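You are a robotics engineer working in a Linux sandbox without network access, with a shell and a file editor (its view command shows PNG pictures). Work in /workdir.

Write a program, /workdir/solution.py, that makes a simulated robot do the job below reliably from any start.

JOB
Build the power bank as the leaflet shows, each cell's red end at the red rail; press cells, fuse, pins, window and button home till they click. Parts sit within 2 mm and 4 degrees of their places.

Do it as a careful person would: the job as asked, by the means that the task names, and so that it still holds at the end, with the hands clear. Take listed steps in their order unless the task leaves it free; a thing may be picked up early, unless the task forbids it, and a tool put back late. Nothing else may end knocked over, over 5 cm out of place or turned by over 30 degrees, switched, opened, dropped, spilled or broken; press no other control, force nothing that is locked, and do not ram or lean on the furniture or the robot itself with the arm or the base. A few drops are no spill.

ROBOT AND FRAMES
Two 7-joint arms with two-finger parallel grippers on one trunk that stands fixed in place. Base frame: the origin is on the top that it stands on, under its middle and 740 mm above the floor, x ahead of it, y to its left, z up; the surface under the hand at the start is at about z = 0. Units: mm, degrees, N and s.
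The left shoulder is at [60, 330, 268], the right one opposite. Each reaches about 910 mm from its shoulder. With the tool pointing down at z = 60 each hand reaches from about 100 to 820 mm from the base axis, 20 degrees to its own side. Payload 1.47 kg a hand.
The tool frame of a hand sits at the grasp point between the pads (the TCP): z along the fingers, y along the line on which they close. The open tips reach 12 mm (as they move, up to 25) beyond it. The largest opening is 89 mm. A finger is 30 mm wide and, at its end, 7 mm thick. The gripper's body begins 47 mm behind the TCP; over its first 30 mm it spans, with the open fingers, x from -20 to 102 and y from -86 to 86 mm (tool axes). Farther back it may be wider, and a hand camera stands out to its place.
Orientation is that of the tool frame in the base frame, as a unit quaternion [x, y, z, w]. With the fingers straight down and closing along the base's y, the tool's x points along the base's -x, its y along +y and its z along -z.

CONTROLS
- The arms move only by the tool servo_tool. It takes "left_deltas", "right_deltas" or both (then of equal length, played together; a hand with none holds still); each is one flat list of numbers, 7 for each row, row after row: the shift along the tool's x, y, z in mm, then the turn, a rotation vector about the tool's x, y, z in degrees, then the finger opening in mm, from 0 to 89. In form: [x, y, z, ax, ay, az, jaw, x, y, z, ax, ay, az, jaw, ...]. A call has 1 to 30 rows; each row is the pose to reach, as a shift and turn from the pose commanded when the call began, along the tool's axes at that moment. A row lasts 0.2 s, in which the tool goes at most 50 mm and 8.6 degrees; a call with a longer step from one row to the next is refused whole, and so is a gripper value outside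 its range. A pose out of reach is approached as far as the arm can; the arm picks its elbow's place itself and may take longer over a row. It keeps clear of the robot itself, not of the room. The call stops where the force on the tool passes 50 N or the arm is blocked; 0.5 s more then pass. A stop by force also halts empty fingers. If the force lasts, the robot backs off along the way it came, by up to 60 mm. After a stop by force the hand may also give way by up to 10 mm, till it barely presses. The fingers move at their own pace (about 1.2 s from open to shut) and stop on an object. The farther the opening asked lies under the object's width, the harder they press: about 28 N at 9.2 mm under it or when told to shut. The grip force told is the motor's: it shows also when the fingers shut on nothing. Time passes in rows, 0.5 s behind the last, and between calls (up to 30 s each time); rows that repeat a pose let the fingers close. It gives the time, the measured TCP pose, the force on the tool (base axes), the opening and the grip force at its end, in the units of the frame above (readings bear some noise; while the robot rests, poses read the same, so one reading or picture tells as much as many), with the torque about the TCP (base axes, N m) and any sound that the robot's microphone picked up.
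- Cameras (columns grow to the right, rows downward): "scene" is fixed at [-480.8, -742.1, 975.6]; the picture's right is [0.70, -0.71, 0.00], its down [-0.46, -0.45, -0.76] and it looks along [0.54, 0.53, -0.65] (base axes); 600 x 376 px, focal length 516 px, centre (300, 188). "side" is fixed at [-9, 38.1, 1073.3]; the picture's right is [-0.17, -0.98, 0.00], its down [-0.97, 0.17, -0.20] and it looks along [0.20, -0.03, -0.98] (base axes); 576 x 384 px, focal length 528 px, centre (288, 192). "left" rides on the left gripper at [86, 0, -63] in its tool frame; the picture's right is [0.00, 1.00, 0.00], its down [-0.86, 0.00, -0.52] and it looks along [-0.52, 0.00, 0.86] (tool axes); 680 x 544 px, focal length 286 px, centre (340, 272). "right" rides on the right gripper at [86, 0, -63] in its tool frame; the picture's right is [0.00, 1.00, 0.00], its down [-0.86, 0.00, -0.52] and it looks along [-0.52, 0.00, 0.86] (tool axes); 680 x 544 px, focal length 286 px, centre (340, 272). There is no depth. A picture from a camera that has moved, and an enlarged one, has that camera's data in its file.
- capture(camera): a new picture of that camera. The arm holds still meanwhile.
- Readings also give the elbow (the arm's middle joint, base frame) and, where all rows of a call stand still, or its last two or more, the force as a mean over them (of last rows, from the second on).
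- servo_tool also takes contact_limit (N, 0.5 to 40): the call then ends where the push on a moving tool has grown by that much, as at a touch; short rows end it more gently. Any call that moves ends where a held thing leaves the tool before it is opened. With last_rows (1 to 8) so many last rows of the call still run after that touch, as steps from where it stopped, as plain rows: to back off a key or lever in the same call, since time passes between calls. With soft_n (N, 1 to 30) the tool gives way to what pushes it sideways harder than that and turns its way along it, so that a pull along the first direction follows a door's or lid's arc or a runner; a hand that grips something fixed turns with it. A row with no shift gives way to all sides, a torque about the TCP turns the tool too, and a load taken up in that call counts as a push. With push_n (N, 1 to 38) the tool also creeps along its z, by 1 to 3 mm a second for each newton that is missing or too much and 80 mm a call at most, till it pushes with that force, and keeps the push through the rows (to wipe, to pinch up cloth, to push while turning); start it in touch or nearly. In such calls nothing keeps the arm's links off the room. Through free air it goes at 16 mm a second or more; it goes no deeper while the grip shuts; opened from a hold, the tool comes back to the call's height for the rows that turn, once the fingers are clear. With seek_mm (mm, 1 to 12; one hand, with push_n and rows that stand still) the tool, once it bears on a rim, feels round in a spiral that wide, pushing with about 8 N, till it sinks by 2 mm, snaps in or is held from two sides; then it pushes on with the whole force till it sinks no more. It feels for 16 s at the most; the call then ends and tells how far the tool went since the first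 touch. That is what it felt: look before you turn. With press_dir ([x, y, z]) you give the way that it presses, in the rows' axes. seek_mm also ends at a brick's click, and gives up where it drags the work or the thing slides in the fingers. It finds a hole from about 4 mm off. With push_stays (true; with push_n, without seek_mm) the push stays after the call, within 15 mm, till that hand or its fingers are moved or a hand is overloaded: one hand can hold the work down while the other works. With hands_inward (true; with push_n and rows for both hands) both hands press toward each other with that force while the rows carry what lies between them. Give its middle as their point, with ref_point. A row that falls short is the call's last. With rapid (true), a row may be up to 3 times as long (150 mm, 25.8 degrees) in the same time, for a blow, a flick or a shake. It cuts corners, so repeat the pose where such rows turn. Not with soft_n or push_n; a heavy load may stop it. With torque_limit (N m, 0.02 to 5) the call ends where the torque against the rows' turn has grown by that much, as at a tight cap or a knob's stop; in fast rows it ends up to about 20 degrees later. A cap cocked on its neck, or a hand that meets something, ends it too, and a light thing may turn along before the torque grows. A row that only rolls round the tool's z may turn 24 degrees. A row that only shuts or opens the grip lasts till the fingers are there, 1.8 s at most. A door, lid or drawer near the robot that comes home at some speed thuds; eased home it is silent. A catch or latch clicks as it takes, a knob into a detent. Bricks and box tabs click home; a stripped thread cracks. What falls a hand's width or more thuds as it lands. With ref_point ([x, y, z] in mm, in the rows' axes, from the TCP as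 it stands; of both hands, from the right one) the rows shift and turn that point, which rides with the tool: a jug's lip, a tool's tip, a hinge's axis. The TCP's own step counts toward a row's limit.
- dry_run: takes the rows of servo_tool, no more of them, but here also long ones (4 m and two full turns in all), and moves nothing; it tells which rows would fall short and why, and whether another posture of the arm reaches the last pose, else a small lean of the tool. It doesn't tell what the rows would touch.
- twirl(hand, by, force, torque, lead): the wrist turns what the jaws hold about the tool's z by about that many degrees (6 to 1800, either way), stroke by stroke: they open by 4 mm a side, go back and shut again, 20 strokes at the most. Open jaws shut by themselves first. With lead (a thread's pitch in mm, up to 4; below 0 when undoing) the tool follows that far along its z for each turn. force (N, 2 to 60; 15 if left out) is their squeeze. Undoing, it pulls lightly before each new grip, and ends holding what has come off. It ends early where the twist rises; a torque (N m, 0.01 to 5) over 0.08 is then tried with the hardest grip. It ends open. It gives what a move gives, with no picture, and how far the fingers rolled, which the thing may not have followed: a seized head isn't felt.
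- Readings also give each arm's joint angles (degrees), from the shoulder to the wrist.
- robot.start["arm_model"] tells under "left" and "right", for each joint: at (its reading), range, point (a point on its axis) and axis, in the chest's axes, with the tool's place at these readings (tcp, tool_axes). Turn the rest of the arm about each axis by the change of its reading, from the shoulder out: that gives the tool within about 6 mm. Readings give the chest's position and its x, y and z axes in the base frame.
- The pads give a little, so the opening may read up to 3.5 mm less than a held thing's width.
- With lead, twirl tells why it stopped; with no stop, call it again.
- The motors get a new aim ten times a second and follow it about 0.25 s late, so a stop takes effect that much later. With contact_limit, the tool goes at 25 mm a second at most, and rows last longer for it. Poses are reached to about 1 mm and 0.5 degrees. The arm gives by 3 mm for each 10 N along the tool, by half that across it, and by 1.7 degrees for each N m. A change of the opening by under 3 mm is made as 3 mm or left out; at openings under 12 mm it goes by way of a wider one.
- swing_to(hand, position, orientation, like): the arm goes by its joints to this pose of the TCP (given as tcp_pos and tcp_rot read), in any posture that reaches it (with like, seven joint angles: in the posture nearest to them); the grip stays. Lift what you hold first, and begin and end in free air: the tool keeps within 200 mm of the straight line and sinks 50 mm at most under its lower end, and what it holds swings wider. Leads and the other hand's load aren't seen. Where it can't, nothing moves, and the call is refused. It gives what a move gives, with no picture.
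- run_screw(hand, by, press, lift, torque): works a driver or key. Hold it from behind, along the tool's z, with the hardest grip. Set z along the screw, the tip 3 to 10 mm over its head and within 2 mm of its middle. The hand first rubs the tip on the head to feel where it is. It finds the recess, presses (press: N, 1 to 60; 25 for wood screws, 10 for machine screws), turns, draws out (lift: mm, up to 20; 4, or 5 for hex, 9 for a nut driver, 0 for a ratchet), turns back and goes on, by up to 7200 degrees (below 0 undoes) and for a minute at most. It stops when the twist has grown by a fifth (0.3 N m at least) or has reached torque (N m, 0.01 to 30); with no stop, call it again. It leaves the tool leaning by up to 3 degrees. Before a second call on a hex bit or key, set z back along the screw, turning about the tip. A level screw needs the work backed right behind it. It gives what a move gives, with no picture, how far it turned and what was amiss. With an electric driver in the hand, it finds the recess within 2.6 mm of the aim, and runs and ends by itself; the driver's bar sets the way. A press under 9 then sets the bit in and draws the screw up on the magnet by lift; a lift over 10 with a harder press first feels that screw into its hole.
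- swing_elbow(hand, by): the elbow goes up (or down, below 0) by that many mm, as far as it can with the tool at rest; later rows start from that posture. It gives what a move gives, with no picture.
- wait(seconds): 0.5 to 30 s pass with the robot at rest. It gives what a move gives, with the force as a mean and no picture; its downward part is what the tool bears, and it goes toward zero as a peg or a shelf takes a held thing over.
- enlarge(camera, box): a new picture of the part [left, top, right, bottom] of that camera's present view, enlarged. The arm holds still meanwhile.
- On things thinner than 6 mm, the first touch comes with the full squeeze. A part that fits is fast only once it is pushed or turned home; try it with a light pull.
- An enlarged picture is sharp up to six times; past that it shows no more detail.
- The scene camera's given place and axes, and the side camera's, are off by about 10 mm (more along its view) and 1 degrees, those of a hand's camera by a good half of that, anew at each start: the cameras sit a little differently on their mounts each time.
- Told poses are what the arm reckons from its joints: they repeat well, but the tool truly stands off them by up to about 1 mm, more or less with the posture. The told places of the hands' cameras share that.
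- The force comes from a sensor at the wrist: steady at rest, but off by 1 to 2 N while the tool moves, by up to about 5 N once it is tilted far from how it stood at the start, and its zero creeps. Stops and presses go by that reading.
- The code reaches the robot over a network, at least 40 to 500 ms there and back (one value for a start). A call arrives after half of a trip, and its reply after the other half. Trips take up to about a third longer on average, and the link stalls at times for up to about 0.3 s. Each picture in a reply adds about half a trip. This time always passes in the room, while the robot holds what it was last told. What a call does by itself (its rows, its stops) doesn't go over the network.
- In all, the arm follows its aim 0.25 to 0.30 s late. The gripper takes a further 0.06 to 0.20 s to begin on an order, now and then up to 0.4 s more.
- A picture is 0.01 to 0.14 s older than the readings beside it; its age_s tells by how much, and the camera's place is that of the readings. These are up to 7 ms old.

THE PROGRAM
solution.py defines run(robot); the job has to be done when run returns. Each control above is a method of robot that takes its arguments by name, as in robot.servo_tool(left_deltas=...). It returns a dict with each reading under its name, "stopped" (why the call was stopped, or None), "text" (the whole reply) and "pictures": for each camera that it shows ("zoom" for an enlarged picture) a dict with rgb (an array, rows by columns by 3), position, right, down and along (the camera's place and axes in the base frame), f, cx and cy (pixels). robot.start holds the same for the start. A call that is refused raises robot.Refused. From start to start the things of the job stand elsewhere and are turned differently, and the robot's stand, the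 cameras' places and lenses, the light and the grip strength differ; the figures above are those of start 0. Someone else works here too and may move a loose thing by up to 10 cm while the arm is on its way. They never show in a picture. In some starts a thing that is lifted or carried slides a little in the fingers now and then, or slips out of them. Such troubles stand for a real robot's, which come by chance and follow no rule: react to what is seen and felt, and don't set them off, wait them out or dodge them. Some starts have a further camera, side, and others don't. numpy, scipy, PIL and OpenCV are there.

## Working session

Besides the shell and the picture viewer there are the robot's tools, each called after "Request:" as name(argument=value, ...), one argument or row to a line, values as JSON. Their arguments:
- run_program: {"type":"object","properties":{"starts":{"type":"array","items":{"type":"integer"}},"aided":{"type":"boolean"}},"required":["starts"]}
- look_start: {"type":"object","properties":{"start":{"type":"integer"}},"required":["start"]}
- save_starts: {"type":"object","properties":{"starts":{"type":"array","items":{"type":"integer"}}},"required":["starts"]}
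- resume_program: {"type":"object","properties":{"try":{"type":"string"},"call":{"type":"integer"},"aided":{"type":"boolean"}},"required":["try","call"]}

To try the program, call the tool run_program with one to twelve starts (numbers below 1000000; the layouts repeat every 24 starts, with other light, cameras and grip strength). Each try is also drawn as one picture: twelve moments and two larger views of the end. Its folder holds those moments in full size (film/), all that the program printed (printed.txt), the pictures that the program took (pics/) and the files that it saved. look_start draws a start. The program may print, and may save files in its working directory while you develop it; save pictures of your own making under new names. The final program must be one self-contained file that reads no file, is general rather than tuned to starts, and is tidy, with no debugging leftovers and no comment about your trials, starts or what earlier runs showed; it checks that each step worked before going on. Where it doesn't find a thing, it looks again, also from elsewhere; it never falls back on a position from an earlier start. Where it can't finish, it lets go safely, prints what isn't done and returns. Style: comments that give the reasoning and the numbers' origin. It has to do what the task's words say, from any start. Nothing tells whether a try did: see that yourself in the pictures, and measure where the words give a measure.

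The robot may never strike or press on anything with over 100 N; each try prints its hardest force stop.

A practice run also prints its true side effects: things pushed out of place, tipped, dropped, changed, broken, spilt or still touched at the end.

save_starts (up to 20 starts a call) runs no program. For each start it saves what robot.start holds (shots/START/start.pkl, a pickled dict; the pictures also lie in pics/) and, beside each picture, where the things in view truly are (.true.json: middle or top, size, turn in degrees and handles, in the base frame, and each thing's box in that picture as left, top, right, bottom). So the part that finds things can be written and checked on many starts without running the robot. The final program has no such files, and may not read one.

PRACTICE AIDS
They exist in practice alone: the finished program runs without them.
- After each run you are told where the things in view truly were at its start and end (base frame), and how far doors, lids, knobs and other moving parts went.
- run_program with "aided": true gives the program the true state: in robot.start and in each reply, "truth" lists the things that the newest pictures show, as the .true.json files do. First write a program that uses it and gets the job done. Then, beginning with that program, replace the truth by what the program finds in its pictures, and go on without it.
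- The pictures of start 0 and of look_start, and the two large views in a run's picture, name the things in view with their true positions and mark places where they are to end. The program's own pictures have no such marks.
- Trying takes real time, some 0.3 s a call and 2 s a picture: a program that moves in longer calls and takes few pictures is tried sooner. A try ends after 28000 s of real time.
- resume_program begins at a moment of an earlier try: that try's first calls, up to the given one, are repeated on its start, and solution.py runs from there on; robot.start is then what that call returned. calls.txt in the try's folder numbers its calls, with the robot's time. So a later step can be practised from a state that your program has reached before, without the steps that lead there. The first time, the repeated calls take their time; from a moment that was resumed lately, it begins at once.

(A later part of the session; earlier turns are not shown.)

```bash
cd /workdir; cat dev/grip.py
```

```text
#IMPORTS
from find import *
#END

# A grip is the box between the two pads in the part's frame, the axis along which they close, and a cost.
Grip = namedtuple('Grip', 'x y z axis cost')
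# homes: where the part goes in the case. The heights count from there: at entry it first meets the case, under sunk it
# is surely on its way in, and from drop it may be let go. force: how hard it is pushed while it is held.
# top: the height of the face on which it is pressed till it clicks; None if it is only laid in.
Fitting = namedtuple('Fitting', 'grips homes entry sunk drop force top')
FITTINGS = {
    'case': Fitting([Grip((-20, 20), (-41, 41), (0, 12), 1, 0)], [], 0, 0, 0, 0, None),
    'board': Fitting([Grip((-12, 12), (-16, 16), (3, 14.5), 1, 0), Grip((-13, 13), (-15, 15), (0, 8.5), 0, 0)],
                     [shift(67.9, -16.85, 3)], 11, 5.2, 3.5, 3, None),
    'torch': Fitting([Grip((-9, 9), (-8, 8), (2, 14.5), 1, 0), Grip((-13, 13), (-7, 6), (0.5, 14.5), 0, 2)],
                     [shift(67.9, 24.9, 3)], 11, 5.2, 3.5, 3, None),
    'fuse': Fitting([Grip((-9, 9), (-2.6, 2.6), (0, 12.1), 1, 0), Grip((-9.4, 9.4), (-2.6, 2.6), (0, 12.1), 0, 0)],
                    [shift(68, 8, 11)], 6.5, 4.5, 3, 15, 12.15),
    'cell': Fitting([Grip((-8.5, 8.5), (-4, 4), (-32.5, 32.5), 2, 0), Grip((0, 0), (-9, 9), (-14, 14), 1, 0)],
                    [frame(EX, EY, (x, 0, 12)) for x in BAYS], 15, 11, 13, 0, 9),
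    'pad': Fitting([Grip((-14, 14), (-6, 6), (0, 5), 1, 0)], [shift(-16.55, 20 * a, 21) for a in SIDES], 4, 2.5, 1.5, 0, None),
    'lid': Fitting([Grip((-30, 7), (-6.5, 6.5), (18, 27), 1, 0)], [shift(0, 0, 12)], 13, 1.5, 0, 4, None),
    'pin': Fitting([Grip((0, 0), (-6.8, 6.8), (0, 12.5), 1, 0), Grip((0, 0), (-2.5, 2.5), (-11.5, 0), 1, 2),
                    Grip((-2, 2), (-1, 1), (-12, 13.05), 2, 8)], [shift(x, y, 15.5) for x, y in CORNERS], 12, 7, 4, 11, 13.05),
    'window': Fitting([Grip((-11, 11), (-11.9, 11.9), (0, 6), 1, 0), Grip((-11.9, 11.9), (-11, 11), (0, 6), 0, 0)],
                      [shift(68, -17.8, 30)], 3, 2, 0, 19, 6.3),
    'button': Fitting([Grip((0, 0), (-7.4, 7.4), (0, 7.5), 1, 0), Grip((0, 0), (-2.95, 2.95), (-5, 0), 1, 2),
                       Grip((-2, 2), (-1, 1), (-5, 7.9), 2, 8)], [shift(67.9, 18.05, 30)], 5, 3.3, 1, 11, 7.9)}
ASIDE = [0] + [a * x for x in (3, 6, 7.5, 9, 10.5, 12, 13.2, 14.3, 15.5, 17, 20) for a in SIDES]     # from the pads' middle

# Grasps that differ only by a shift of the part between the pads: its poses in the tool frame, and their costs.
# Rough ones don't meet its faces squarely, so that it may turn as the fingers close.
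Grasps = namedtuple('Grasps', 'width local costs rough', defaults=(False,))
# Those grasps with the part at one pose: the tool's poses, their costs, and for a home the heights of letting go.
Way = namedtuple('Way', 'grasps tools costs drops home', defaults=(None, None))


def opening(width):
    """How wide the fingers stand round a part: 3 mm clear on each side, and not under the 12 mm that they reach directly."""
    return max(width + 6.0, 12.5) if width else 0.0


@functools.lru_cache(None)
def hand_points(width):
    """Points on the outside of the room that the hand takes up as it closes on that width. They are 4 mm apart, so
    that nothing slips between them."""
    def rim(half, corner, end, back):
        points = [(half - corner + corner * np.cos(a), end - corner + corner * np.sin(a)) for a in (0, np.pi / 4, np.pi / 2)]
        points += [(half, z) for z in np.arange(end - corner - 4, end - back, -4)] + [(x, end) for x in np.arange(1.7, half - corner - 1, 3.5)]
        return [(a * x, z) for x, z in points for a in SIDES]

    tip, shut, wide = tip_reach(width), width / 2, opening(width) / 2
    layers = [(rim(14.7, 2.9, tip - 1.2, 12), [shut + 0.3]), (rim(16, 3.8, tip, 36), np.linspace(shut + 2, wide + 7, 3)),
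              (rim(7.8, 5.5, tip - 7.9, 24), [wide + 10.5, wide + 14]), (rim(19, 2, tip - 37, 4), [wide + 12, wide + 24]),
              ([(x, -47) for x in range(-20, 103, 15)], [0, 25]), ([(x, -47) for x in (-20, 0, 20)], [wide + 30, wide + 42]),
              ([(-42, -80), (-59, -100), (-45, -130), (110, -65)], [0, 15]), ([(-25, -280), (25, -280)], [25])]
    return np.array([(x, a * y, z) for outline, ys in layers for x, z in outline for y in ys for a in SIDES])


def tightness(gap):
    """The cost of passing something by this gap. Places are known to half a mm, so 3 mm are plenty."""
    return np.where(gap > 0.45, 2 * np.maximum(3 - gap, 0) ** 2, np.inf)


def crowding(tools, width, things):
    """What speaks against the hand closing at each of these poses, among these things on the table."""
    points = hand_points(width) @ tools[:, :3, :3].transpose(0, 2, 1) + tools[:, None, :3, 3]
    feet = np.min([foot_room(tools @ shift(z=-back), opening(width)) for back in (0, 30, 60)], axis=0)     # on its way down too
    cost = tightness(points[..., 2].min(axis=1)) + np.where(feet > 0.5, 0.3 * np.maximum(12 - feet, 0) ** 2, np.inf)
    ok = np.isfinite(cost)
    if ok.any():
        cost[ok] += tightness(gaps(points[ok], things, 3)).sum(axis=0)
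    return cost


def on_pad(x, z, tip):
    """How far inside the pads' outline these points of the tool's middle plane lie."""
    return np.minimum.reduce([14.7 - np.abs(x), tip - 1.2 - z, (11.8 + tip - np.abs(x) - z) / np.sqrt(2)])


def shallowness(bite):
    """The cost of a grasp that reaches this far onto the part. One of 8 mm still holds after a slide of a few mm."""
    return np.where(bite > 1.6, 2 * np.maximum(5 - bite, 0) ** 2 + np.maximum(8 - bite, 0), np.inf)


def midway(grip):
    """Points all over the face that lies midway between the pads."""
    bounds = np.array(grip[:3], float)
    bounds[grip.axis] = bounds[grip.axis].mean()
    return np.unique(np.stack(np.meshgrid(*[np.linspace(a, b, 9) for a, b in bounds]), axis=-1).reshape(-1, 3), axis=0)


@functools.lru_cache(None)
def all_grasps(part):
    """The grasps that a part offers: for each grip the approaches all round, 15 degrees apart, the camera on either side."""
    found = []
    for grip in FITTINGS[part.name].grips:
        face, across = midway(grip), np.eye(3)[grip.axis]
        width, middle = float(np.ptp(grip[grip.axis])), np.mean(grip[:3], axis=1)
        wider = [([s], np.eye(4)) for s in part.solids if np.abs((s.points - middle) @ across).max() > width / 2 + 1]
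        tip = tip_reach(width)
        rolls = range(0, 360, 15) if part.period else [0] if grip.axis == 2 else range(0, 181, 15)
        for roll, side in [(roll, side) for roll in rolls for side in SIDES]:
            z = turn(across, roll) @ (EX if grip.axis == 2 else -EZ)
            R = np.array([np.cross(side * across, z), side * across, z]).round(6)
            first = ((face - middle) @ z).min()
            local = np.array([pose(R, (x, 0, tip - 1.2 - bite - first) - R @ middle)
                              for x in ASIDE for bite in (2.3, 3.1, 4, 5, 6.5, 8, 10, 12)])
            x, _, z = np.moveaxis(face @ R.T + local[:, None, :3, 3], 2, 0)
            inside = on_pad(x, z, tip)
            bite, covered = inside.max(axis=1), inside > 0
            centre = (x * covered).sum(axis=1) / np.maximum(covered.sum(axis=1), 1)
            lever = np.abs(centre - (R @ part.middle)[0] - local[:, 0, 3])
            costs = grip.cost + shallowness(bite) + 0.15 * np.abs(centre) + 0.2 * lever + 4 * (1 - covered.mean(axis=1))
            costs += 0.3 * tightness(gaps((hand_points(width) - local[:, None, :3, 3]) @ R, wider, 3)).sum(axis=0)
            ok = np.isfinite(costs)
            if ok.any():
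                found.append(Grasps(width, local[ok], costs[ok]))
    return found


def rough_grasps(part, random):
    """Grasps from any side on a part as it lies. The fingers straddle as much of it as is in their way."""
    grips, outside, found = FITTINGS[part.name].grips, part.skin[::len(part.skin) // 400 + 1], []
    axis = np.linspace(part.points[:, 2].min() + 0.5, part.points[:, 2].max() - 0.5, 25)[:, None] * EZ
    core = np.vstack([midway(grip) for grip in grips]) if part.period else axis
    widest = min(np.ptp(grip[grip.axis]) for grip in grips) + 15
    for yaw, tilt, roll in random.uniform((0, -50, -20), (360, 50, 20), (2000, 3)):
        R = (down(yaw, tilt) @ turn(EX, roll * random.random())).T @ part.T[:3, :3]
        (x, y, z), (u, _, w) = R @ outside.T, R @ core[np.linalg.norm(core - random.choice(core), axis=1) < 22].T
        spots = np.array([(a - u.mean(), -w.mean() - depth) for a in ASIDE for depth in (0, 1, 2, 3, 4.5)])       # from the tips' middle
        bite = on_pad(u + spots[:, :1], w + spots[:, 1:], 1.2).max(axis=1)
        spots, bite = spots[bite > 1.6], bite[bite > 1.6]
        inside = on_pad(x + spots[:, :1], z + spots[:, 1:], 1.2)
        (low, high), (inner_low, inner_high) = ((np.where(inside > least, y, 99).min(axis=1), np.where(inside > least, y, -99).max(axis=1))
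                                                for least in (-2.8, 1))
        widths = 2 * np.ceil((high - low) / 2) * (inner_low - low < 1.5) * (high - inner_high < 1.5)      # the pads' rims would squirt it out
        for width in set(widths[(widths > 0) & (widths <= widest)]):
            ok = widths == width
            places = np.column_stack([spots[ok, 0], -(low + high)[ok] / 2, spots[ok, 1] + tip_reach(width) - 1.2])
            found.append(Grasps(width, np.array([pose(R, p) for p in places]), 15 + shallowness(bite[ok]) + 0.3 * width, True))
    return found


def way(grasps, T, things, steepest=50):
    """The grasps on a part at pose T; None if the hand has no room or leans by more than steepest degrees."""
    R = T[:3, :3] @ grasps.local[0, :3, :3].T
    lean, roll = np.degrees(np.arccos(np.clip(-R[2, 2], -1, 1))), np.degrees(np.arcsin(min(abs(R[2, 1]), 1)))
    if lean > steepest or roll > 35:
        return None
    tools = T @ np.linalg.inv(grasps.local)
    costs = grasps.costs + (lean / 15) ** 2 + (roll / 8) ** 2 + crowding(tools, grasps.width, things)
    return Way(grasps, tools, costs) if np.isfinite(costs).any() else None


def pickings(part, choice, things):
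    """The ways to take up a part where it lies, by these grasps. A round part is the same at any turn about its axis."""
    poses = [part.T]
    if not part.period:
        level = frame(EZ if abs(part.T[2, 2]) < 0.95 else EX, part.T[:3, 2], part.T[:3, 3])
        poses = [level @ spin(EZ, a) for a in range(0, 360, 15)]
    return [w for grasps in choice for T in ([part.T] if grasps.rough else poses) if (w := way(grasps, T, things))]


def settings(grasps, base, seat, drop, things, steepest, per_mm=1.5):
    """The way to set a part down at base @ seat by these grasps, each let go as low as the fingers allow, or None."""
    drops, costs = np.linspace(drop, 0, int(np.ceil(drop / 2)) + 1), []
    for height in drops:
        found = way(grasps._replace(costs=0 * grasps.costs), base @ shift(z=height) @ seat, things, steepest)
        if found is None:
            break
        costs.append(found.costs + per_mm * height)
    if costs:
        return Way(grasps, base @ seat @ np.linalg.inv(grasps.local), np.min(costs, axis=0), drops[np.argmin(costs, axis=0)], seat)
    return None


def placings(part, choice, case, homes, drop, things):
    """The ways to set a part into these homes of the case by these grasps. A cell rests 7 mm up till it is pressed, so
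    that letting go higher costs it little."""
    return [w for grasps in choice for home in homes for angle in range(0, 360, part.period or 30)
            if (w := settings(grasps, case, home @ spin(EZ, angle), drop, things, 47, 0.5 if part.name == 'cell' else 1.5))]


def heights(grasps):
    """How low and how high the finger plates reach along the part's z axis, for each grasp."""
    tip = tip_reach(grasps.width)
    z = (np.array([(x, 0, h) for x in (-16, 16) for h in (tip, tip - 40)]) - grasps.local[:, None, :3, 3]) @ grasps.local[0, :3, 2]
    return z.min(axis=1), z.max(axis=1)


def upright(grasps):
    """Whether these grasps come straight down the part's z axis."""
    return grasps.local[0, 2, 2] < -0.999


def gives(part, grasps):
    """Whether a hand with these grasps leaves the top of a small part to the other: it comes from below, or from the
    side with its camera below."""
    x, _, z = grasps.local[0, :3, 2]
    return part.radius < 25 and (x < -0.985 or z > 0.985)


def sharing(giving, taking):
    """What speaks against each pair of two hands' grasps on one part; the second hand takes it from above."""
    return tightness(heights(taking)[0] - heights(giving)[1][:, None] - 0.2)


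def run_to(tool, height=CLUTTER_TOP + 12):
    """The tool's poses for coming down along its axis, from above everything on the table."""
    back = max((height + 8 - apply(tool, (0, 0, 25))[2]) / -tool[2, 2], 20)
    return [tool @ shift(z=-back), tool]


def touching(part, T, tools, direction):
    """How far short of each of these poses the shut hand, coming in along that direction, touches the part at T; inf if
    it passes by."""
    skin, tips, short = apply(T, part.skin[::len(part.skin) // 400 + 1]), hand_points(0), np.full(len(tools), 40.0)
    tips, going = tips[tips[:, 2] > tip_reach(0) - 30], np.ones(len(tools), bool)
    for _ in range(16):
        if going.any():
            R, p = tools[going, :3, :3], tools[going, None, :3, 3] - short[going, None, None] * direction
            gap = np.minimum(gaps((skin - p) @ R, [(fingers(0.0), np.eye(4))], 15).min(axis=0),
                             gaps(tips @ R.transpose(0, 2, 1) + p, [(part.solids, T)], 15).min(axis=0))
            short[going] -= gap
            going[going] = gap > 0.15
    return np.where(going, np.inf, short)


def shifted(tools, steps):
    """Each of these poses shifted by its own step."""
    tools = np.array(tools)
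    tools[:, :3, 3] += steps
    return tools


def pressings(part):
    """Poses in which the shut finger tips rest on top of a part, with either end or their middle, and their costs.
    A round part would roll rather than come along."""
    spots = apply(part.T, part.solids[0].middle) + lattice(6, 3, [50])
    spots[:, 2] -= [depth_to([(part.solids, part.T)], spot, -EZ[None])[0] for spot in spots]
    top = spots[spots[:, 2] > spots[:, 2].max() - 1].mean(axis=0)
    tools = np.array([pose(R, top - R @ (x, 0, tip_reach(0))) for R in map(down, range(0, 360, 30)) for x in (-11, 0, 11)])
    short = np.minimum(touching(part, part.T, tools, -EZ), 99)
    return shifted(tools, short[:, None] * EZ), 2 * np.abs(short) + (5 if part.period else np.inf)


def pushings(part, angle, things, random):
    """Poses in which the shut fingers stand 2.5 mm behind a part to push it in this direction, and their costs. It only
    follows if the push goes straight ahead through its middle and not down on it. How the place of the first touch
    changes when the part is shifted or turned a little tells the push's direction and its lever."""
    tips, heights = np.vstack([s.points for s in fingers(0.0)]), apply(part.T, part.points)[:, 2]
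    (ahead, across, _), body = turn(EZ, angle).T, apply(part.T, part.solids[0].middle)
    tools = []
    for yaw, lean, leaning, aside, z in random.uniform((0, 0, 0, -14, heights.min() + 1.2), (360, 1, 360, 14, heights.max() - 3), (2500, 5)):
        R = turn(turn(EZ, leaning)[:, 0], 50 * lean ** 0.5) @ down(yaw)
        spots = tips @ R.T
        low = spots[spots[:, 2] < spots[:, 2].min() + 4]
        tools.append(pose(R, (*body[:2], z) + aside * across - np.r_[low[:, :2].mean(axis=0), low[:, 2].min()]))
    tools = np.array(tools)
    tools = tools[np.min([foot_room(tools @ shift(z=-back), 0) for back in (30, 60)], axis=0) > 0]
    short = touching(part, part.T, tools, ahead)
    tools = shifted(tools[short < 99], -short[short < 99, None] * ahead)
    costs = crowding(shifted(tools, -2.5 * ahead), 0, [*things, (part.solids, shift(*2 * ahead) @ part.T)])
    tools = tools[np.argsort(costs)[:min(400, np.isfinite(costs).sum())]]
    changes = [shift(*1.5 * a * across) for a in SIDES] + [shift(z=-1.5)] + [shift(*body) @ spin(EZ, 12 * a) @ shift(*-body) for a in SIDES]
    left, right, lower, one, other = (np.clip(touching(part, change @ part.T, tools, ahead), -30, 30) for change in changes)
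    sideways, downward, lever = np.maximum(np.abs(left), np.abs(right)) / 1.5, np.abs(lower) / 1.5, np.abs(one - other) / np.radians(24)
    return shifted(tools, -2.5 * ahead), (sideways / 0.15) ** 2 + (downward / 0.35) ** 2 + (lever / 1.5) ** 2


def spheres_round(part):
    """Spheres that cover a held part, in the tool frame."""
    low, high = part.points.min(axis=0), part.points.max(axis=0)
    counts = np.ceil((high - low) / 42).astype(int)
    size = (high - low) / counts
    return [(apply(part.local, low + size * np.add(k, 0.5)), np.linalg.norm(size) / 2) for k in np.ndindex(*counts)]
```

```bash
cd /workdir; cat dev/arm.py
```

```text
#IMPORTS
from vis import *
#END

# The room, as the arms' spheres may use it. The left forearm starts almost against the side wall.
SIDE_WALL_Y, BACK_WALL_X = 492.0, 635.0
SHELF_X, SHELF_Z = 415.0, 640.0
LEAFLET_FOOT_X, LEAFLET_LEAN, LEAFLET_TOP = 412.0, 0.55, 280.0
LEAFLET_Y = (-420.0, 240.0)
FIXTURES = [((0, 0, 0), (0, 0, 60), 52), ((-80, 0, 105), (55, 0, 105), 36), ((-10, 0, 110), (-330, 0, 900), 28),
            ((-300, -70, 900), (-300, 70, 900), 90), ((380, -570, 10), (330, -640, 10), 110)]    # mast, its head, cloth
# Parked, an arm is clear of the work, and its shoulder's bulge is turned away so that the other can reach past its foot.
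PARKED = {'left': (115, 40, -120, 130, 10, 55, 0), 'right': (45, -35, -70, 120, -25, 80, 0)}
BERTH = 9.0                                                         # the robot stops this much farther from itself than we do from walls
FEET = np.array([(60.0, 330.0, 0.0), (60.0, -330.0, 0.0)])          # under the shoulders
CLUTTER_TOP = 48.0                                                  # nothing on the table, the built bank too, is higher


class Failed(Exception):
    """A step that didn't work."""


class NoWay(Failed):
    """An arm can't get there."""


class Slipped(Failed):
    """A part has moved in the fingers or fallen out of them."""


class Refusal(Failed):
    """The robot has refused a call, and has not moved."""


def to_segment(points, a, b):
    a, b = np.asarray(a, float), np.asarray(b, float)
    t = np.clip((points - a) @ (b - a) / max((b - a) @ (b - a), 1e-9), 0, 1)
    return np.linalg.norm(points - a - t[..., None] * (b - a), axis=-1)


def tip_reach(gap):
    """How far the finger tips reach beyond the TCP: they ride on 55 mm links, and reach 12 mm when wide open."""
    return np.sqrt(55.0 ** 2 - (gap / 2 - 9.035) ** 2) - 30.04


def foot_room(tools, gap):
    """How far the hand at each of these poses is from where the robot halts it short of an arm's foot. The hand's
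    outermost spots and the two rounded boxes round a foot are fitted to what dry_run tells, to about 4 mm."""
    spots = np.array([(x, a * y, z) for a in (-1, 1) for x, y, z in
                      ((0, 0.54 * gap, tip_reach(gap) - 13), (1, 38 + 0.38 * gap, -50), (89.5, 4, -80), (-38, 13, -97))])
    points = (spots @ tools[:, :3, :3].transpose(0, 2, 1) + tools[:, None, :3, 3])[:, :, None] - FEET
    return np.min([np.linalg.norm(np.maximum(np.abs(points - middle) - half, 0), axis=-1).min(axis=(1, 2)) - radius
                   for middle, half, radius in (((9, 0, 65), (19, 8, 12), 72), ((2, 0, 180), (7, 0, 100), 78.5))], axis=0)


class Arm:
    """One arm: what it reads, where it has room, and how it gets there."""

    def __init__(self, rig, name):
        self.rig, self.name = rig, name
        self.chain = Chain(rig.robot.start, name)
        self.other = None
        self.jaw = 89.0
        self.load = []                                              # spheres round what the hand holds, in the tool frame
        self.overrun = np.zeros(3)                                  # from where the hand stopped back to where its load fell
        self.aim = self.T                                           # the pose last commanded
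        self.parked = False
        self.refused = []                                           # the swings that the robot would not make on this trip
        self.random = np.random.default_rng(1)
        self.learn()

    def read(self, what):
        return np.array(self.rig.reply[f'{self.name}_{what}'], float)

    @property
    def T(self):
        return pose(Rotation.from_quat(self.read('tcp_rot')).as_matrix(), self.read('tcp_pos'))

    @property
    def q(self):
        return self.read('joint angles')

    @property
    def gap(self):
        return float(self.read('finger_gap'))

    @property
    def span(self):
        """How wide the fingers stand or are about to."""
        return max(self.jaw, self.gap)

    def clearance(self, Q, floor=None, other=None, near=False, jaw=None):
        """The least room in mm that each posture leaves. The hand counts against the table only if a floor height is
        given, and not against the other hand if near. other: the other arm's posture, or False to leave it out.
        jaw: the opening, if not the present one."""
        jaw = self.span if jaw is None else jaw
        C, r, link = self.chain.spheres(Q, jaw, self.load)
        x, y, z = C[..., 0], C[..., 1], C[..., 2]
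        hand = link >= 7
        leaflet = np.maximum.reduce([(LEAFLET_FOOT_X + LEAFLET_LEAN * z - x) / np.hypot(1, LEAFLET_LEAN),
                                     z - LEAFLET_TOP, LEAFLET_Y[0] - y, y - LEAFLET_Y[1]])
        shelf = np.hypot(np.maximum(SHELF_X - x, 0), np.maximum(SHELF_Z - z, 0))
        table = np.where(hand, 1e3 if floor is None else z - floor + 15, z - 35)
        if floor is None:
            leaflet = np.where(link == 8, 1e3, leaflet + 15 * hand)
        room = [SIDE_WALL_Y - y, BACK_WALL_X - x, leaflet, shelf, table]
        room += [to_segment(C, a, b) - radius for a, b, radius in FIXTURES]
        least = (np.minimum.reduce(room) - r)[:, link > 0].min(axis=1)
        least = np.minimum(least, foot_room(self.chain.poses(Q), jaw) + 8)
        at_foot = hand[:, None] & (floor is None)                   # at work beside a foot, that finer measure decides
        i, j = np.nonzero((link[:, None] - link >= 3) & (link != 5) | (link[:, None] >= 7) & (link == 5))
        berth = np.where(at_foot & (link == 0), -15, BERTH * (link <= 1))[i, j]
        least = np.minimum(least, (np.linalg.norm(C[:, i] - C[:, j], axis=2) - r[i] - r[j] - berth).min(axis=1))
        if other is not False:
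            D, s, their = self.other.chain.spheres(self.other.q if other is None else other, self.other.span, self.other.load)
            apart = np.sqrt(np.maximum((C ** 2).sum(2)[..., None] + (D[0] ** 2).sum(1) - 2 * C @ D[0].T, 0)) - r[:, None] - s
            apart -= np.where(at_foot & (their == 0), -15, BERTH * ((link[:, None] < 7) | (their < 7)))
            if near:
                apart[:, (link[:, None] >= 7) & (their >= 7) & ((link[:, None] == 8) | (their == 8))] = 1e3
            least = np.minimum(least, apart.min(axis=(1, 2)))
        return least

    def strain(self, Q, **how):
        """What speaks against each posture: little room, a joint near its end, a stretched elbow, a straight wrist, or an
        upright upper arm with the elbow's axis across the shoulder's. There the servo would throw the arm about."""
        room = self.clearance(Q, **how)
        slack = np.minimum(Q - self.chain.low, self.chain.high - Q).min(axis=1)
        cost = 3 * np.maximum(40 - room, 0) + 3 * np.maximum(20 - slack, 0) + 2 * np.maximum(35 - Q[:, 3], 0)
        knot = np.hypot(Q[:, 1], np.abs(Q[:, 2]) - 90)
        cost += 1.5 * np.maximum(20 - Q[:, 5], 0) + 3 * np.maximum(30 - knot, 0)
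        return np.where((room > 8) & (Q[:, 5] > 0) & (knot > 15), cost, np.inf)

    def learn(self, n=5000):
        """Gather postures with room all round, with the tool over the table and pointing down or up to 60 degrees off."""
        draw = self.random.uniform
        z = unit(np.column_stack([draw(-1.2, 1.2, (n, 2)) * draw(0, 1, (n, 1)) ** 0.5, -np.ones(n)]))
        T = np.array([frame(x, z, p) for x, z, p in zip(draw(-1, 1, (n, 3)), z, draw((60, -480, 20), (470, 470, 330), (n, 3)))])
        seeds = draw((-90, -70, -120, 50, -170, 0, -90), (140, 80, 120, 170, 170, 140, 90), (n, 7))
        Q, _ = self.chain.solve(T, seeds, rounds=25, margin=10)
        self.known = Q[(np.concatenate([self.clearance(part, other=False) for part in np.array_split(Q, 10)]) > 10) & (Q[:, 5] > 0)]
        self.known[:, 6] = 0

    def seeds(self, poses, n):
        """For each pose n known postures that come near it, with the last joint rolled to suit."""
        _, A, p, R = self.chain.forward(self.known)
        off = np.linalg.norm(poses[:, None, :3, 3] - p, axis=2) + 200 * np.linalg.norm(poses[:, None, :3, 2] - R[:, :, 2], axis=2)
        near = np.argsort(off * self.random.uniform(1, 1.8, off.shape), axis=1)[:, :n]
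        x = np.einsum('knij,ki->knj', R[near], poses[:, :3, 0])
        Q = self.known[near]
        Q[..., 6] = np.degrees(np.arctan2(x[..., 1], x[..., 0])) * np.sign(A[0, 6] @ R[0, :, 2])
        return Q.reshape(-1, 7)

    def postures(self, options, tries=16, start=None, **how):
        """For several runs of poses: the postures at a run's first pose from which the tool can be servoed through the
        rest, best first, as (costs, which run, postures). start: the posture that the arm comes from."""
        options = np.asarray(options)
        start = self.q if start is None else start
        run = np.repeat(np.arange(len(options)), tries)
        seeds = self.seeds(options[:, -1], tries)
        seeds[::tries] = start
        Q, ok = self.chain.solve(options[run, -1], seeds, rounds=25, margin=7)
        Q, run, cost = Q[ok], run[ok], np.zeros(ok.sum())
        for k in reversed(range(options.shape[1])):
            if len(Q):
                before = Q
                Q, ok = self.chain.solve(options[run, k], Q, rounds=15)
                cost = np.maximum(cost, self.strain(Q, **how))
                ok &= (np.abs(Q - before).max(axis=1) < 45) & np.isfinite(cost)
                Q, run, cost = Q[ok], run[ok], cost[ok]
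        cost = cost + np.abs(Q - start) @ (1, 1, 0.7, 1, 0.6, 0.6, 0.25) / 6
        order = np.argsort(cost)
        return cost[order], run[order], Q[order]

    def swingable(self, Q):
        """Whether swing_to will keep to each posture: it looks for another where the hand is high, a joint is near its
        end, the wrist is nearly straight, or the upper arm is upright, leans far out or far back under an open elbow."""
        Q = np.atleast_2d(Q)
        slack = np.minimum(Q - self.chain.low, self.chain.high - Q).min(axis=1)
        return ((self.chain.forward(Q)[2][:, 2] < 390) & (slack > 15) & (Q[:, 5] > 25) & (np.abs(np.abs(Q[:, 1]) - 50) < 40)
                & (Q[:, 1] > np.minimum(-55, 89 - Q[:, 3])))

    def strays(self, q):
        """The posture and those that swing_to may take for it: it moves the elbow's circle by up to 8 degrees."""
        P, A, p, _ = self.chain.forward(q)
        idle = np.linalg.svd(np.hstack([np.cross(A[0], p - P[0]), 200 * A[0]]).T)[2][-1]
        return q + np.outer((0, -8, 8), idle / np.abs(idle).max())

    def free(self, a, b, floor=CLUTTER_TOP + 8):
        """Whether a swing from a to b has room. A start that is tighter than asked may be left, but not made tighter."""
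        t = np.linspace(0, np.abs(b - a).max(), int(np.abs(b - a).max() / 4) + 2)
        for end, need in zip(self.strays(b), (14, 5, 5)):
            room = self.clearance(np.linspace(a, end, len(t)), floor)
            if (room < np.minimum(need, room[0] - 2 + 0.1 * t)).any():
                return False
        return self.stations(a, b) is not None

    def stations(self, a, b):
        """Where to halt on the joint-straight way from a to b so that the tool stays near a straight line in between,
        as swing_to asks; None if a halt would fall on a posture that it doesn't keep to. Nor does it keep to that way
        if a load would tip by 50 degrees on it, or clearly more than at its end."""
        Q = np.linspace(a, b, 25)
        (_, _, p, R), fit_to_halt, at, halts = self.chain.forward(Q), self.swingable(Q), 0, []

        def direct(i, k):
            tips = np.degrees(np.arccos(np.clip(R[i:k + 1, 2] @ R[i, 2], -1, 1))) * bool(self.load)
            return (to_segment(p[i:k + 1], p[i], p[k]).max() < 150 and p[i:k + 1, 2].min() > min(p[i, 2], p[k, 2]) - 30
                    and tips.max() < np.clip(tips[-1] + 7, 20, 42)
                    and all(np.abs(Q[[i, k]] - ends).max() > 0.3 * np.ptp(ends, axis=0).max() for ends in self.refused))

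        while at < 24:
            at = next((k for k in range(24, at, -1) if fit_to_halt[k] and direct(at, k)), None)
            if at is None:
                return None
            halts.append(Q[at])
        return halts

    def route(self, goal):
        """Postures to go through, joint-straight, from here to the goal: two trees of random steps grown till they meet."""
        start = self.q
        if self.free(start, goal):
            return [goal]
        trees = [[(start, None)], [(goal, None)]]
        for k in range(900):
            grown, facing = trees[k % 2], trees[1 - k % 2]
            aim = start + (goal - start) * self.random.random() + self.random.normal(0, 8 + k / 8, 7)
            i = int(np.argmin([np.linalg.norm(q - aim) for q, _ in grown]))
            q = grown[i][0] + (aim - grown[i][0]) * min(1, 60 / np.linalg.norm(aim - grown[i][0]))
            if not self.swingable(q)[0] or self.clearance(q, CLUTTER_TOP + 8)[0] < 14 or not self.free(grown[i][0], q):
                continue
            grown.append((q, i))
            j = int(np.argmin([np.linalg.norm(p - q) for p, _ in facing]))
            if not self.free(*(q, facing[j][0])[::1 if k % 2 == 0 else -1]):
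                continue
            halves = []
            for tree, i in zip(trees, (len(grown) - 1, j) if k % 2 == 0 else (j, len(grown) - 1)):
                halves.append([])
                while i is not None:
                    halves[-1].append(tree[i][0])
                    i = tree[i][1]
            path, short = halves[0][::-1] + halves[1], []
            while len(path) > 1:
                i = next((i for i in range(len(path) - 1, 1, -1) if self.free(path[0], path[i])), 1)
                path = path[i:]
                short.append(path[0])
            return short
        return None

    def swing(self, q):
        """Swing to q; whether the arm got to that very posture."""
        aim = self.chain.pose_of(q)
        self.parked = False
        q0 = self.q  #DEV
        try:
            reply = self.rig.call('swing_to', hand=self.name, position=aim[:3, 3].tolist(),
                                  orientation=Rotation.from_matrix(aim[:3, :3]).as_quat().tolist(), like=q.tolist())
        except Refusal:
            print('SWING REFUSED', self.name, q0.round(1).tolist(), q.round(1).tolist(), self.other.q.tolist(), self.jaw, self.other.jaw)  #DEV
            self.refused.append(np.array([self.q, q]))
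            return False
        self.aim = self.T
        SWINGS.append((self.name, q0, q, self.q, self.other.q, self.jaw, self.other.jaw))  #DEV
        if np.abs(self.q - q).max() > 8: print('SWING OFF', self.name, np.round(q), self.q - np.round(q))  #DEV
        if reply['stopped']:
            raise Failed(f"the {self.name} arm was stopped: {reply['stopped']}")
        return np.abs(self.q - q).max() < 10

    def rows(self, poses):
        steps = inv(self.aim) @ np.array(poses)
        rows = np.column_stack([steps[:, :3, 3], Rotation.from_matrix(steps[:, :3, :3]).as_rotvec(degrees=True), [self.jaw] * len(steps)])
        return {self.name + '_deltas': rows.ravel().tolist()}

    def permitted(self, poses):
        """Whether the robot, which keeps clear of itself by rules of its own, would servo through these poses."""
        text = self.rig.call('dry_run', **self.rows(poses))['text']
        print('   dry', self.name, text if 'fall short' in text else 'ok')  #DEV
        return 'fall short' not in text

    def servo(self, poses, jaw=None, bearing=False, **options):
        """Go through these poses. Rows count from the pose last commanded, which is never told: it is reckoned from the
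        readings, which scatter round it by 0.3 mm, unless the hand is bearing on something."""
        if jaw is not None:
            self.jaw = float(np.clip(jaw, 0, 89))
        self.parked = self.parked and distance(poses[-1], self.aim) < 1
        reply = self.rig.call('servo_tool', **self.rows(poses), **options)
        astray = reply['stopped'] or not bearing and (distance(poses[-1], self.T) > 1.2 or angle_between(poses[-1], self.T) > 0.7)
        self.aim = between(poses[-1], self.T, 1 if astray else 0 if bearing else 0.3)
        return reply

    def steps(self, A, B, step):
        n = int(np.clip(np.ceil(max(distance(A, B) / step, angle_between(A, B) / 7)), 1, 30))
        return [between(A, B, k / n) for k in range(1, n + 1)]

    def line(self, T, jaw=None, step=25.0, **options):
        return self.servo(self.steps(self.aim, T, step), jaw, **options)

    def set_jaw(self, jaw):
        return self.servo([self.aim], jaw, bearing=True)

    def open_wide(self, jaws=(89, 65, 45)):
        """Open the fingers as far as there is room for them: they hide least from the camera then."""
        need = min(5, self.clearance(self.q)[0] - 1)
        jaw = next((jaw for jaw in jaws if self.clearance(self.q, jaw=jaw)[0] > need), 0)
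        if jaw > self.jaw:
            self.set_jaw(jaw)

    def foresee(self, poses, q=None):
        """The postures that servoing through these poses leads to, as far as it gets, and whether it gets through.
        The servo moves the joints as little as it can."""
        Q, A = ([self.q], self.aim) if q is None else ([q], self.chain.pose_of(q))
        for B in poses:
            for T in self.steps(A, B, 30):
                q, ok = self.chain.solve(T, Q[-1], rounds=8)
                if not ok[0] or np.abs(q[0] - Q[-1]).max() > 20:
                    return np.array(Q), False
                Q.append(q[0])
            A = B
        return np.array(Q), True

    def ease(self, q):
        """A posture fit for swinging that the servo links with q by a straight line, or None."""
        T = self.chain.pose_of(q)
        T = T @ spin(EZ, np.clip(q[6], -150, 150) - q[6])
        for spot, lean in (((330, 150, 200), 0), ((450, 70, 270), 0), ((400, 250, 220), 0), ((260, 60, 200), 0), ((330, 150, 200), 1)):
            axes = T if lean else frame(T[:3, 0] - 0.5 * T[:3, 2] * np.sign(T[2, 0]), -EZ)
            way, _ = self.foresee([pose(axes[:3, :3], np.multiply(spot, (1, self.chain.side, 1)))], q)
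            room = self.clearance(way)
            for k in np.nonzero(self.swingable(way) & (np.minimum.accumulate(room) > min(8, room[0] - 2)))[0]:
                if (self.clearance(self.strays(way[k]), CLUTTER_TOP + 8) > (16, 8, 8)).all():
                    return way[k]
        return None

    def lowest(self, T):
        """The height of the lowest point of the fingers and their load, with the tool at T."""
        spheres = [((x, y * (self.span / 2 + 7), tip_reach(self.span)), 0) for x in (-16, 16) for y in (-1, 1)] + self.load
        return min(apply(T, centre)[2] - radius for centre, radius in spheres)

    def glide(self, poses, limit=np.inf, **how):
        """Servo straight to the first of these poses, if all the way through the rest stays under that strain."""
        way, through = self.foresee(poses)
        strain, room = self.strain(way, **how), self.clearance(way, **how)
        tight = strain >= limit + 30
        leaving = np.logical_and.accumulate(tight & (room > min(room[0] - 3, 8)))          # a tight start may be left
        if not through or strain[-1] >= limit or (tight & ~leaving).any() or room.min() < 28 and not self.permitted(poses):
            return False
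        if distance(self.aim, poses[0]) > 0.5 or angle_between(self.aim, poses[0]) > 0.3:
            if self.line(poses[0], step=30)['stopped']:
                raise Failed(f"the {self.name} arm was stopped on its way: {self.rig.reply['stopped']}")
        return True

    def swing_near(self, q):
        """Swing to q, or to a posture near it from which the servo can go on. False if there is no way."""
        goal, out = self.ease(q), self.ease(self.q)
        if goal is None:
            return False
        if out is not None and not self.free(self.q, goal):
            self.glide([self.chain.pose_of(out)])
        self.refused = []
        for _ in range(6):                                          # after a refusal or another posture: plan anew from there
            path = self.route(goal)
            if path is None:
                return False
            halts = [halt for a, b in zip([self.q, *path], path) for halt in self.stations(a, b) or [b]]
            if all(self.swing(halt) for halt in halts) or distance(self.T, self.chain.pose_of(goal)) < 10 and not self.refused:
                return True
        return False

    def travel(self, poses, **how):
        """Bring the tool to the first of these poses, in a posture from which it can be servoed through the rest: in a
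        straight line where that leaves room, else by the joints."""
        self.rise()
        if self.glide(poses, 25, **how):
            return
        _, _, Q = self.postures([poses], tries=40, **how)
        if len(Q) and self.glide(poses, self.strain(Q[:1], **how)[0] + 25, **how):
            return
        tried = []
        for q in Q:
            if len(tried) < 5 and all(np.abs(q - p).max() > 12 for p in tried):
                tried.append(q)
                if self.swing_near(q) and self.glide(poses, **how):
                    return
        if not self.glide(poses, **how):
            print('NOWAY', self.name, len(Q), len(tried), poses[0][:3, 3], poses[-1][:3, 3])  #DEV
            raise NoWay(f'there is no way for the {self.name} arm')

    def travel_any(self, runs, **how):
        """Travel to the first of these runs that there is a way to; returns its number."""
        for k, poses in enumerate(runs):
            with contextlib.suppress(NoWay):
                self.travel(poses, **how)
                return k
        raise NoWay(f'there is no way for the {self.name} arm')

    def lift(self, height, step=25.0):
        """Lift the hand by that much: straight up or, beside an arm's foot, slanting away from it."""
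        outward = unit((self.aim[:3, 3] - FEET[int(self.aim[1, 3] < 0)]) * (1, 1, 0))
        for slant in (0, 0.2, 0.4, 0.7):
            goal = shift(*height * (EZ + slant * outward)) @ self.aim
            room = foot_room(np.array([self.aim, *self.steps(self.aim, goal, 5)]), self.span)
            if room.min() > min(room[0] - 0.5, 8):
                break
        self.line(goal, step=step)

    def rise(self):
        """Lift the hand till it is above everything on the table."""
        missing = CLUTTER_TOP + 12 - self.lowest(self.aim)
        if missing > 1:
            self.lift(missing)

    def park(self):
        if not self.parked:
            self.rise()
            goal = np.r_[PARKED[self.name][:6], np.clip(self.q[6], -140, 140)]
            if not self.swing_near(goal):
                self.travel([self.chain.pose_of(goal)])
                self.swing_near(goal)
            if np.abs(self.q - goal).max() > 8: print('PARK OFF', self.name, self.q - goal)  #DEV
            self.parked = True


class Rig:
    """The robot with its two arms and its latest readings."""

    def __init__(self, robot, kind=Arm):
        self.robot, self.reply, self.clicks = robot, robot.start, 0
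        self.left, self.right = self.arms = kind(self, 'left'), kind(self, 'right')
        self.left.other, self.right.other = self.right, self.left

    def call(self, control, **arguments):
        """Use one of the robot's controls, count the clicks that it hears, and see that the hands still hold their parts."""
        self.calls = getattr(self, 'calls', 0) + 1  #DEV
        starts = [hand.read('tcp_pos') for hand in self.arms]
        try:
            reply = getattr(self.robot, control)(**arguments)
        except self.robot.Refused as refusal:
            raise Refusal(f'{control} was refused: {refusal}') from None
        if control == 'dry_run': return reply  #DEV
        self.clicks += sum(line.startswith('heard') and ('snap' in line or 'click' in line) for line in reply['text'].splitlines())
        if 'heard' in reply['text'] or reply['stopped'] and 'as was asked' not in reply['stopped']: print('   !!', self.calls, control, [l for l in reply['text'].splitlines() if l.startswith('heard')], reply['stopped'])  #DEV
        if 'would meet' in reply['text']: print('   !! would meet', self.calls, [(h.name, reply[h.name + '_joint angles'], h.clearance(np.array(reply[h.name + '_joint angles'])).round()) for h in self.arms], 0)  #DEV
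        self.truth = reply.get('truth')  #DEV
        if 'left_tcp_pos' in reply:
            self.reply = reply
        for hand, start in zip(self.arms, starts):
            if hand.load and (hand.gap < hand.jaw + 1.2 or f'({hand.name} hand): the held thing left' in str(reply['stopped'])):
                way = start - hand.read('tcp_pos')
                hand.load, hand.aim, hand.overrun = [], hand.T, way * min(0.5, 35 / (np.linalg.norm(way) + 1))
                raise Slipped(f'the {hand.name} hand has lost its part')
        return reply
```

```bash
cd /workdir/dev; cat ed.py mk.py drive.py; cat /tmp/t4.py
```

```text
def sub(f,*pairs):
    f='/workdir/dev/'+f; s=open(f).read()
    for a,b in zip(pairs[::2],pairs[1::2]):
        assert s.count(a)==1,(f,a,s.count(a)); s=s.replace(a,b)
    open(f,'w').write(s)
def between(f,start,end,new):
    f='/workdir/dev/'+f; s=open(f).read(); assert s.count(start)==1,(start,s.count(start)); i=s.index(start); j=s.index(end,i+1) if end else len(s)
    open(f,'w').write(s[:i]+new+s[j:])
# mk.py [stop] [checkpoint file]
import sys,re,pickle
out=''
for f in 'kin vis arm shapes eye find grip job util drive'.split():
    out+=re.sub(r'#IMPORTS.*?#END\n','',open(f'/workdir/dev/{f}.py').read(),flags=re.S)+'\n\n'
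if len(sys.argv)>1: out=out.replace('STOP = 99','STOP = '+sys.argv[1])
if len(sys.argv)>2:
    ck=pickle.load(open(sys.argv[2],'rb')); print('resume at call',ck['calls'],'step',ck['k'])
    import numpy as np
    for p in ck['start']['pictures'].values(): p['rgb']=np.zeros((544,680,0),np.uint8)
    out=out.replace('RESUME = None','RESUME = '+repr(pickle.dumps(ck)))
import os
out=out.replace('DROPS = 0.0','DROPS = '+os.environ.get('DROPS','0.0'))
out=out.replace('HARD = 0','HARD = '+os.environ.get('HARD','0'))
open('/workdir/solution.py','w').write(out)
RESUME = None
STOP = 99
def checkpoint(job):
    k = len(job.seats)
    hands = {h.name: dict(mount=h.mount, told_mount=h.told_mount, jaw=h.jaw, aim=h.aim, parked=h.parked) for h in job.rig.arms}
    start = {k: v for k, v in job.rig.first.items() if k != 'pictures'}
    start['pictures'] = {h: job.rig.first['pictures'][h] for h in hands}
    pickle.dump(dict(start=start, hands=hands, leaflet=(job.leaflet, job.leaflet_score), k=k, calls=job.rig.calls, seats=[(p.name, s) for p, s in job.seats.items()],
                     things=[(t.name, t.local) for t in job.things]), open(f'ck{k}.pkl', 'wb'))
    pickle.dump(SWINGS, open('swings.pkl', 'wb'))
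    print(f'==== {k} {(job.missing() + ["end"])[0]} call {job.rig.calls} clock {job.rig.reply["clock"]:.0f} real {time.time() - T0:.0f} cpu {time.process_time():.0f} rss {resource.getrusage(0).ru_maxrss // 1000}')
T0 = time.time()
class Proxy:
    def __init__(s, robot, start): s._r, s.start = robot, start
    def __getattr__(s, k): return getattr(s._r, k)
DROPS = 0.0
def sabotage(job):
    """practice only: let parts fall over the case, to exercise the recovery"""
    rng = np.random.default_rng(int(abs(job.rig.first['right_tcp_pos'][0]) * 10 + job.rig.first['pictures']['left']['f'] * 100 + len(job.seats)))
    sight, done = job.sight_case, set()
    def sight_case(pic, near=False):
        part = next((t for t in job.things if t.hand), None)
        if part and not near and len(job.seats) not in done:
            done.add(len(job.seats))
            if rng.random() < DROPS:
                hand = part.hand
                size = rng.choice([0.15, 1, 1, 2])
                if part.name == 'lid': hand.line(shift(*(job.case.T[:3, 3] - part.place) * (1, 1, 0)) @ hand.aim)
                T = shift(*rng.normal(0, 8 * size, 2), 4) @ hand.aim @ moved(np.eye(4), np.r_[0, 0, 0, rng.normal(0, (0.12 if part.radius < 25 else 0.04) * size, 3)])
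                if hand.glide([T]):
                    print('SABOTAGE', part.name, size, part.place)
                    load, hand.load = hand.load, []
                    jaw = hand.jaw
                    hand.set_jaw(job.width + 10)
                    hand.set_jaw(jaw)
                    hand.load = load
                    hand.set_jaw(jaw)
        return sight(pic, near)
    job.sight_case = sight_case
HARD = 0
def hard(job):
    """practice only: fetch the parts by the arm's foot first"""
    checkpoint(job)
    for part in [t for t in job.things if t.local is not None and t.radius < 40 and np.linalg.norm(t.place - FEET[0]) < 155]:
        print('==== 0', part.name, 'call', job.rig.calls, part.place); job.put_downs = 0
        for _ in range(7):
            try:
                if part.local is None: job.hunt(part, part.last)
                job.inspect(part); job.fetch(part)
                if part.hand: job.put_down(part)
                if job.put_downs: break
            except Failed as f:
                print('FAILED', f, job.rig.calls)
                if part.hand: part.lose()
                for h in job.rig.arms: h.rise()
        else: print('FAILED for good')
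    print('==== 0 end call', job.rig.calls)
def run(robot):
    import traceback
    try:
        if RESUME:
            ck = pickle.loads(RESUME)
            job = Job(Proxy(robot, ck['start']))
            job.rig.first, job.rig.reply, job.rig.calls = ck['start'], robot.start, ck['calls']
            for h in job.rig.arms: h.__dict__.update(ck['hands'][h.name])
            job.leaflet, job.leaflet_score = ck['leaflet']
            for name, s in ck['seats']: job.seat(next(t for t in job.things if t.name == name), s)
            rest = list(job.things)
            for name, T in ck['things']: t = next(t for t in rest if t.name == name); rest.remove(t); t.put(T)
        else:
            job = Job(robot); job.rig.first = robot.start
            job.calibrate(); job.survey()
        sabotage(job)
        if HARD: return hard(job)
        while job.missing() and len(job.seats) < STOP:
            checkpoint(job)
            job.fit_next()
        checkpoint(job)
        job.leave()
    except Exception:
        print(traceback.format_exc()); builtins.print(traceback.format_exc()[-200:])
import sys,time; sys.path.insert(0,'/workdir/dev')
from scene import *
for run,k,n,at in (('036_start48',13,0,(140,375,0)),('036_start54',13,6,(142,379,0)),('036_start51',15,3,(150,297,0))):
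    g,s=resumed(f'/workdir/runs/{run}/ck{k}.pkl',n); p=min((t for t in s.things if t.name=='pin' and t.local is not None),key=lambda t:np.linalg.norm(t.place-at))
    p.put(p.levelled(p.T,s.level_at(p.place)))
    print(run,p.place,p.T[:3,2].round(2))
    s.homeward=s.endings(p,g['all_grasps'](p),s.rig.arms); t=time.time()
    for c,h,rests,run in s.draggings(p)[:8]:
        print('  ',round(c),h.name,rests,run[1][:3,3],'z',run[1][:3,2].round(2).tolist(),'y',run[1][:3,1].round(2).tolist(),'move',(run[2]-run[1])[:3,3], 'tip-part',apply(run[1],(0,0,24))-p.place)
    print(round(time.time()-t))
import resource; print(resource.getrusage(0).ru_maxrss//1000)
```

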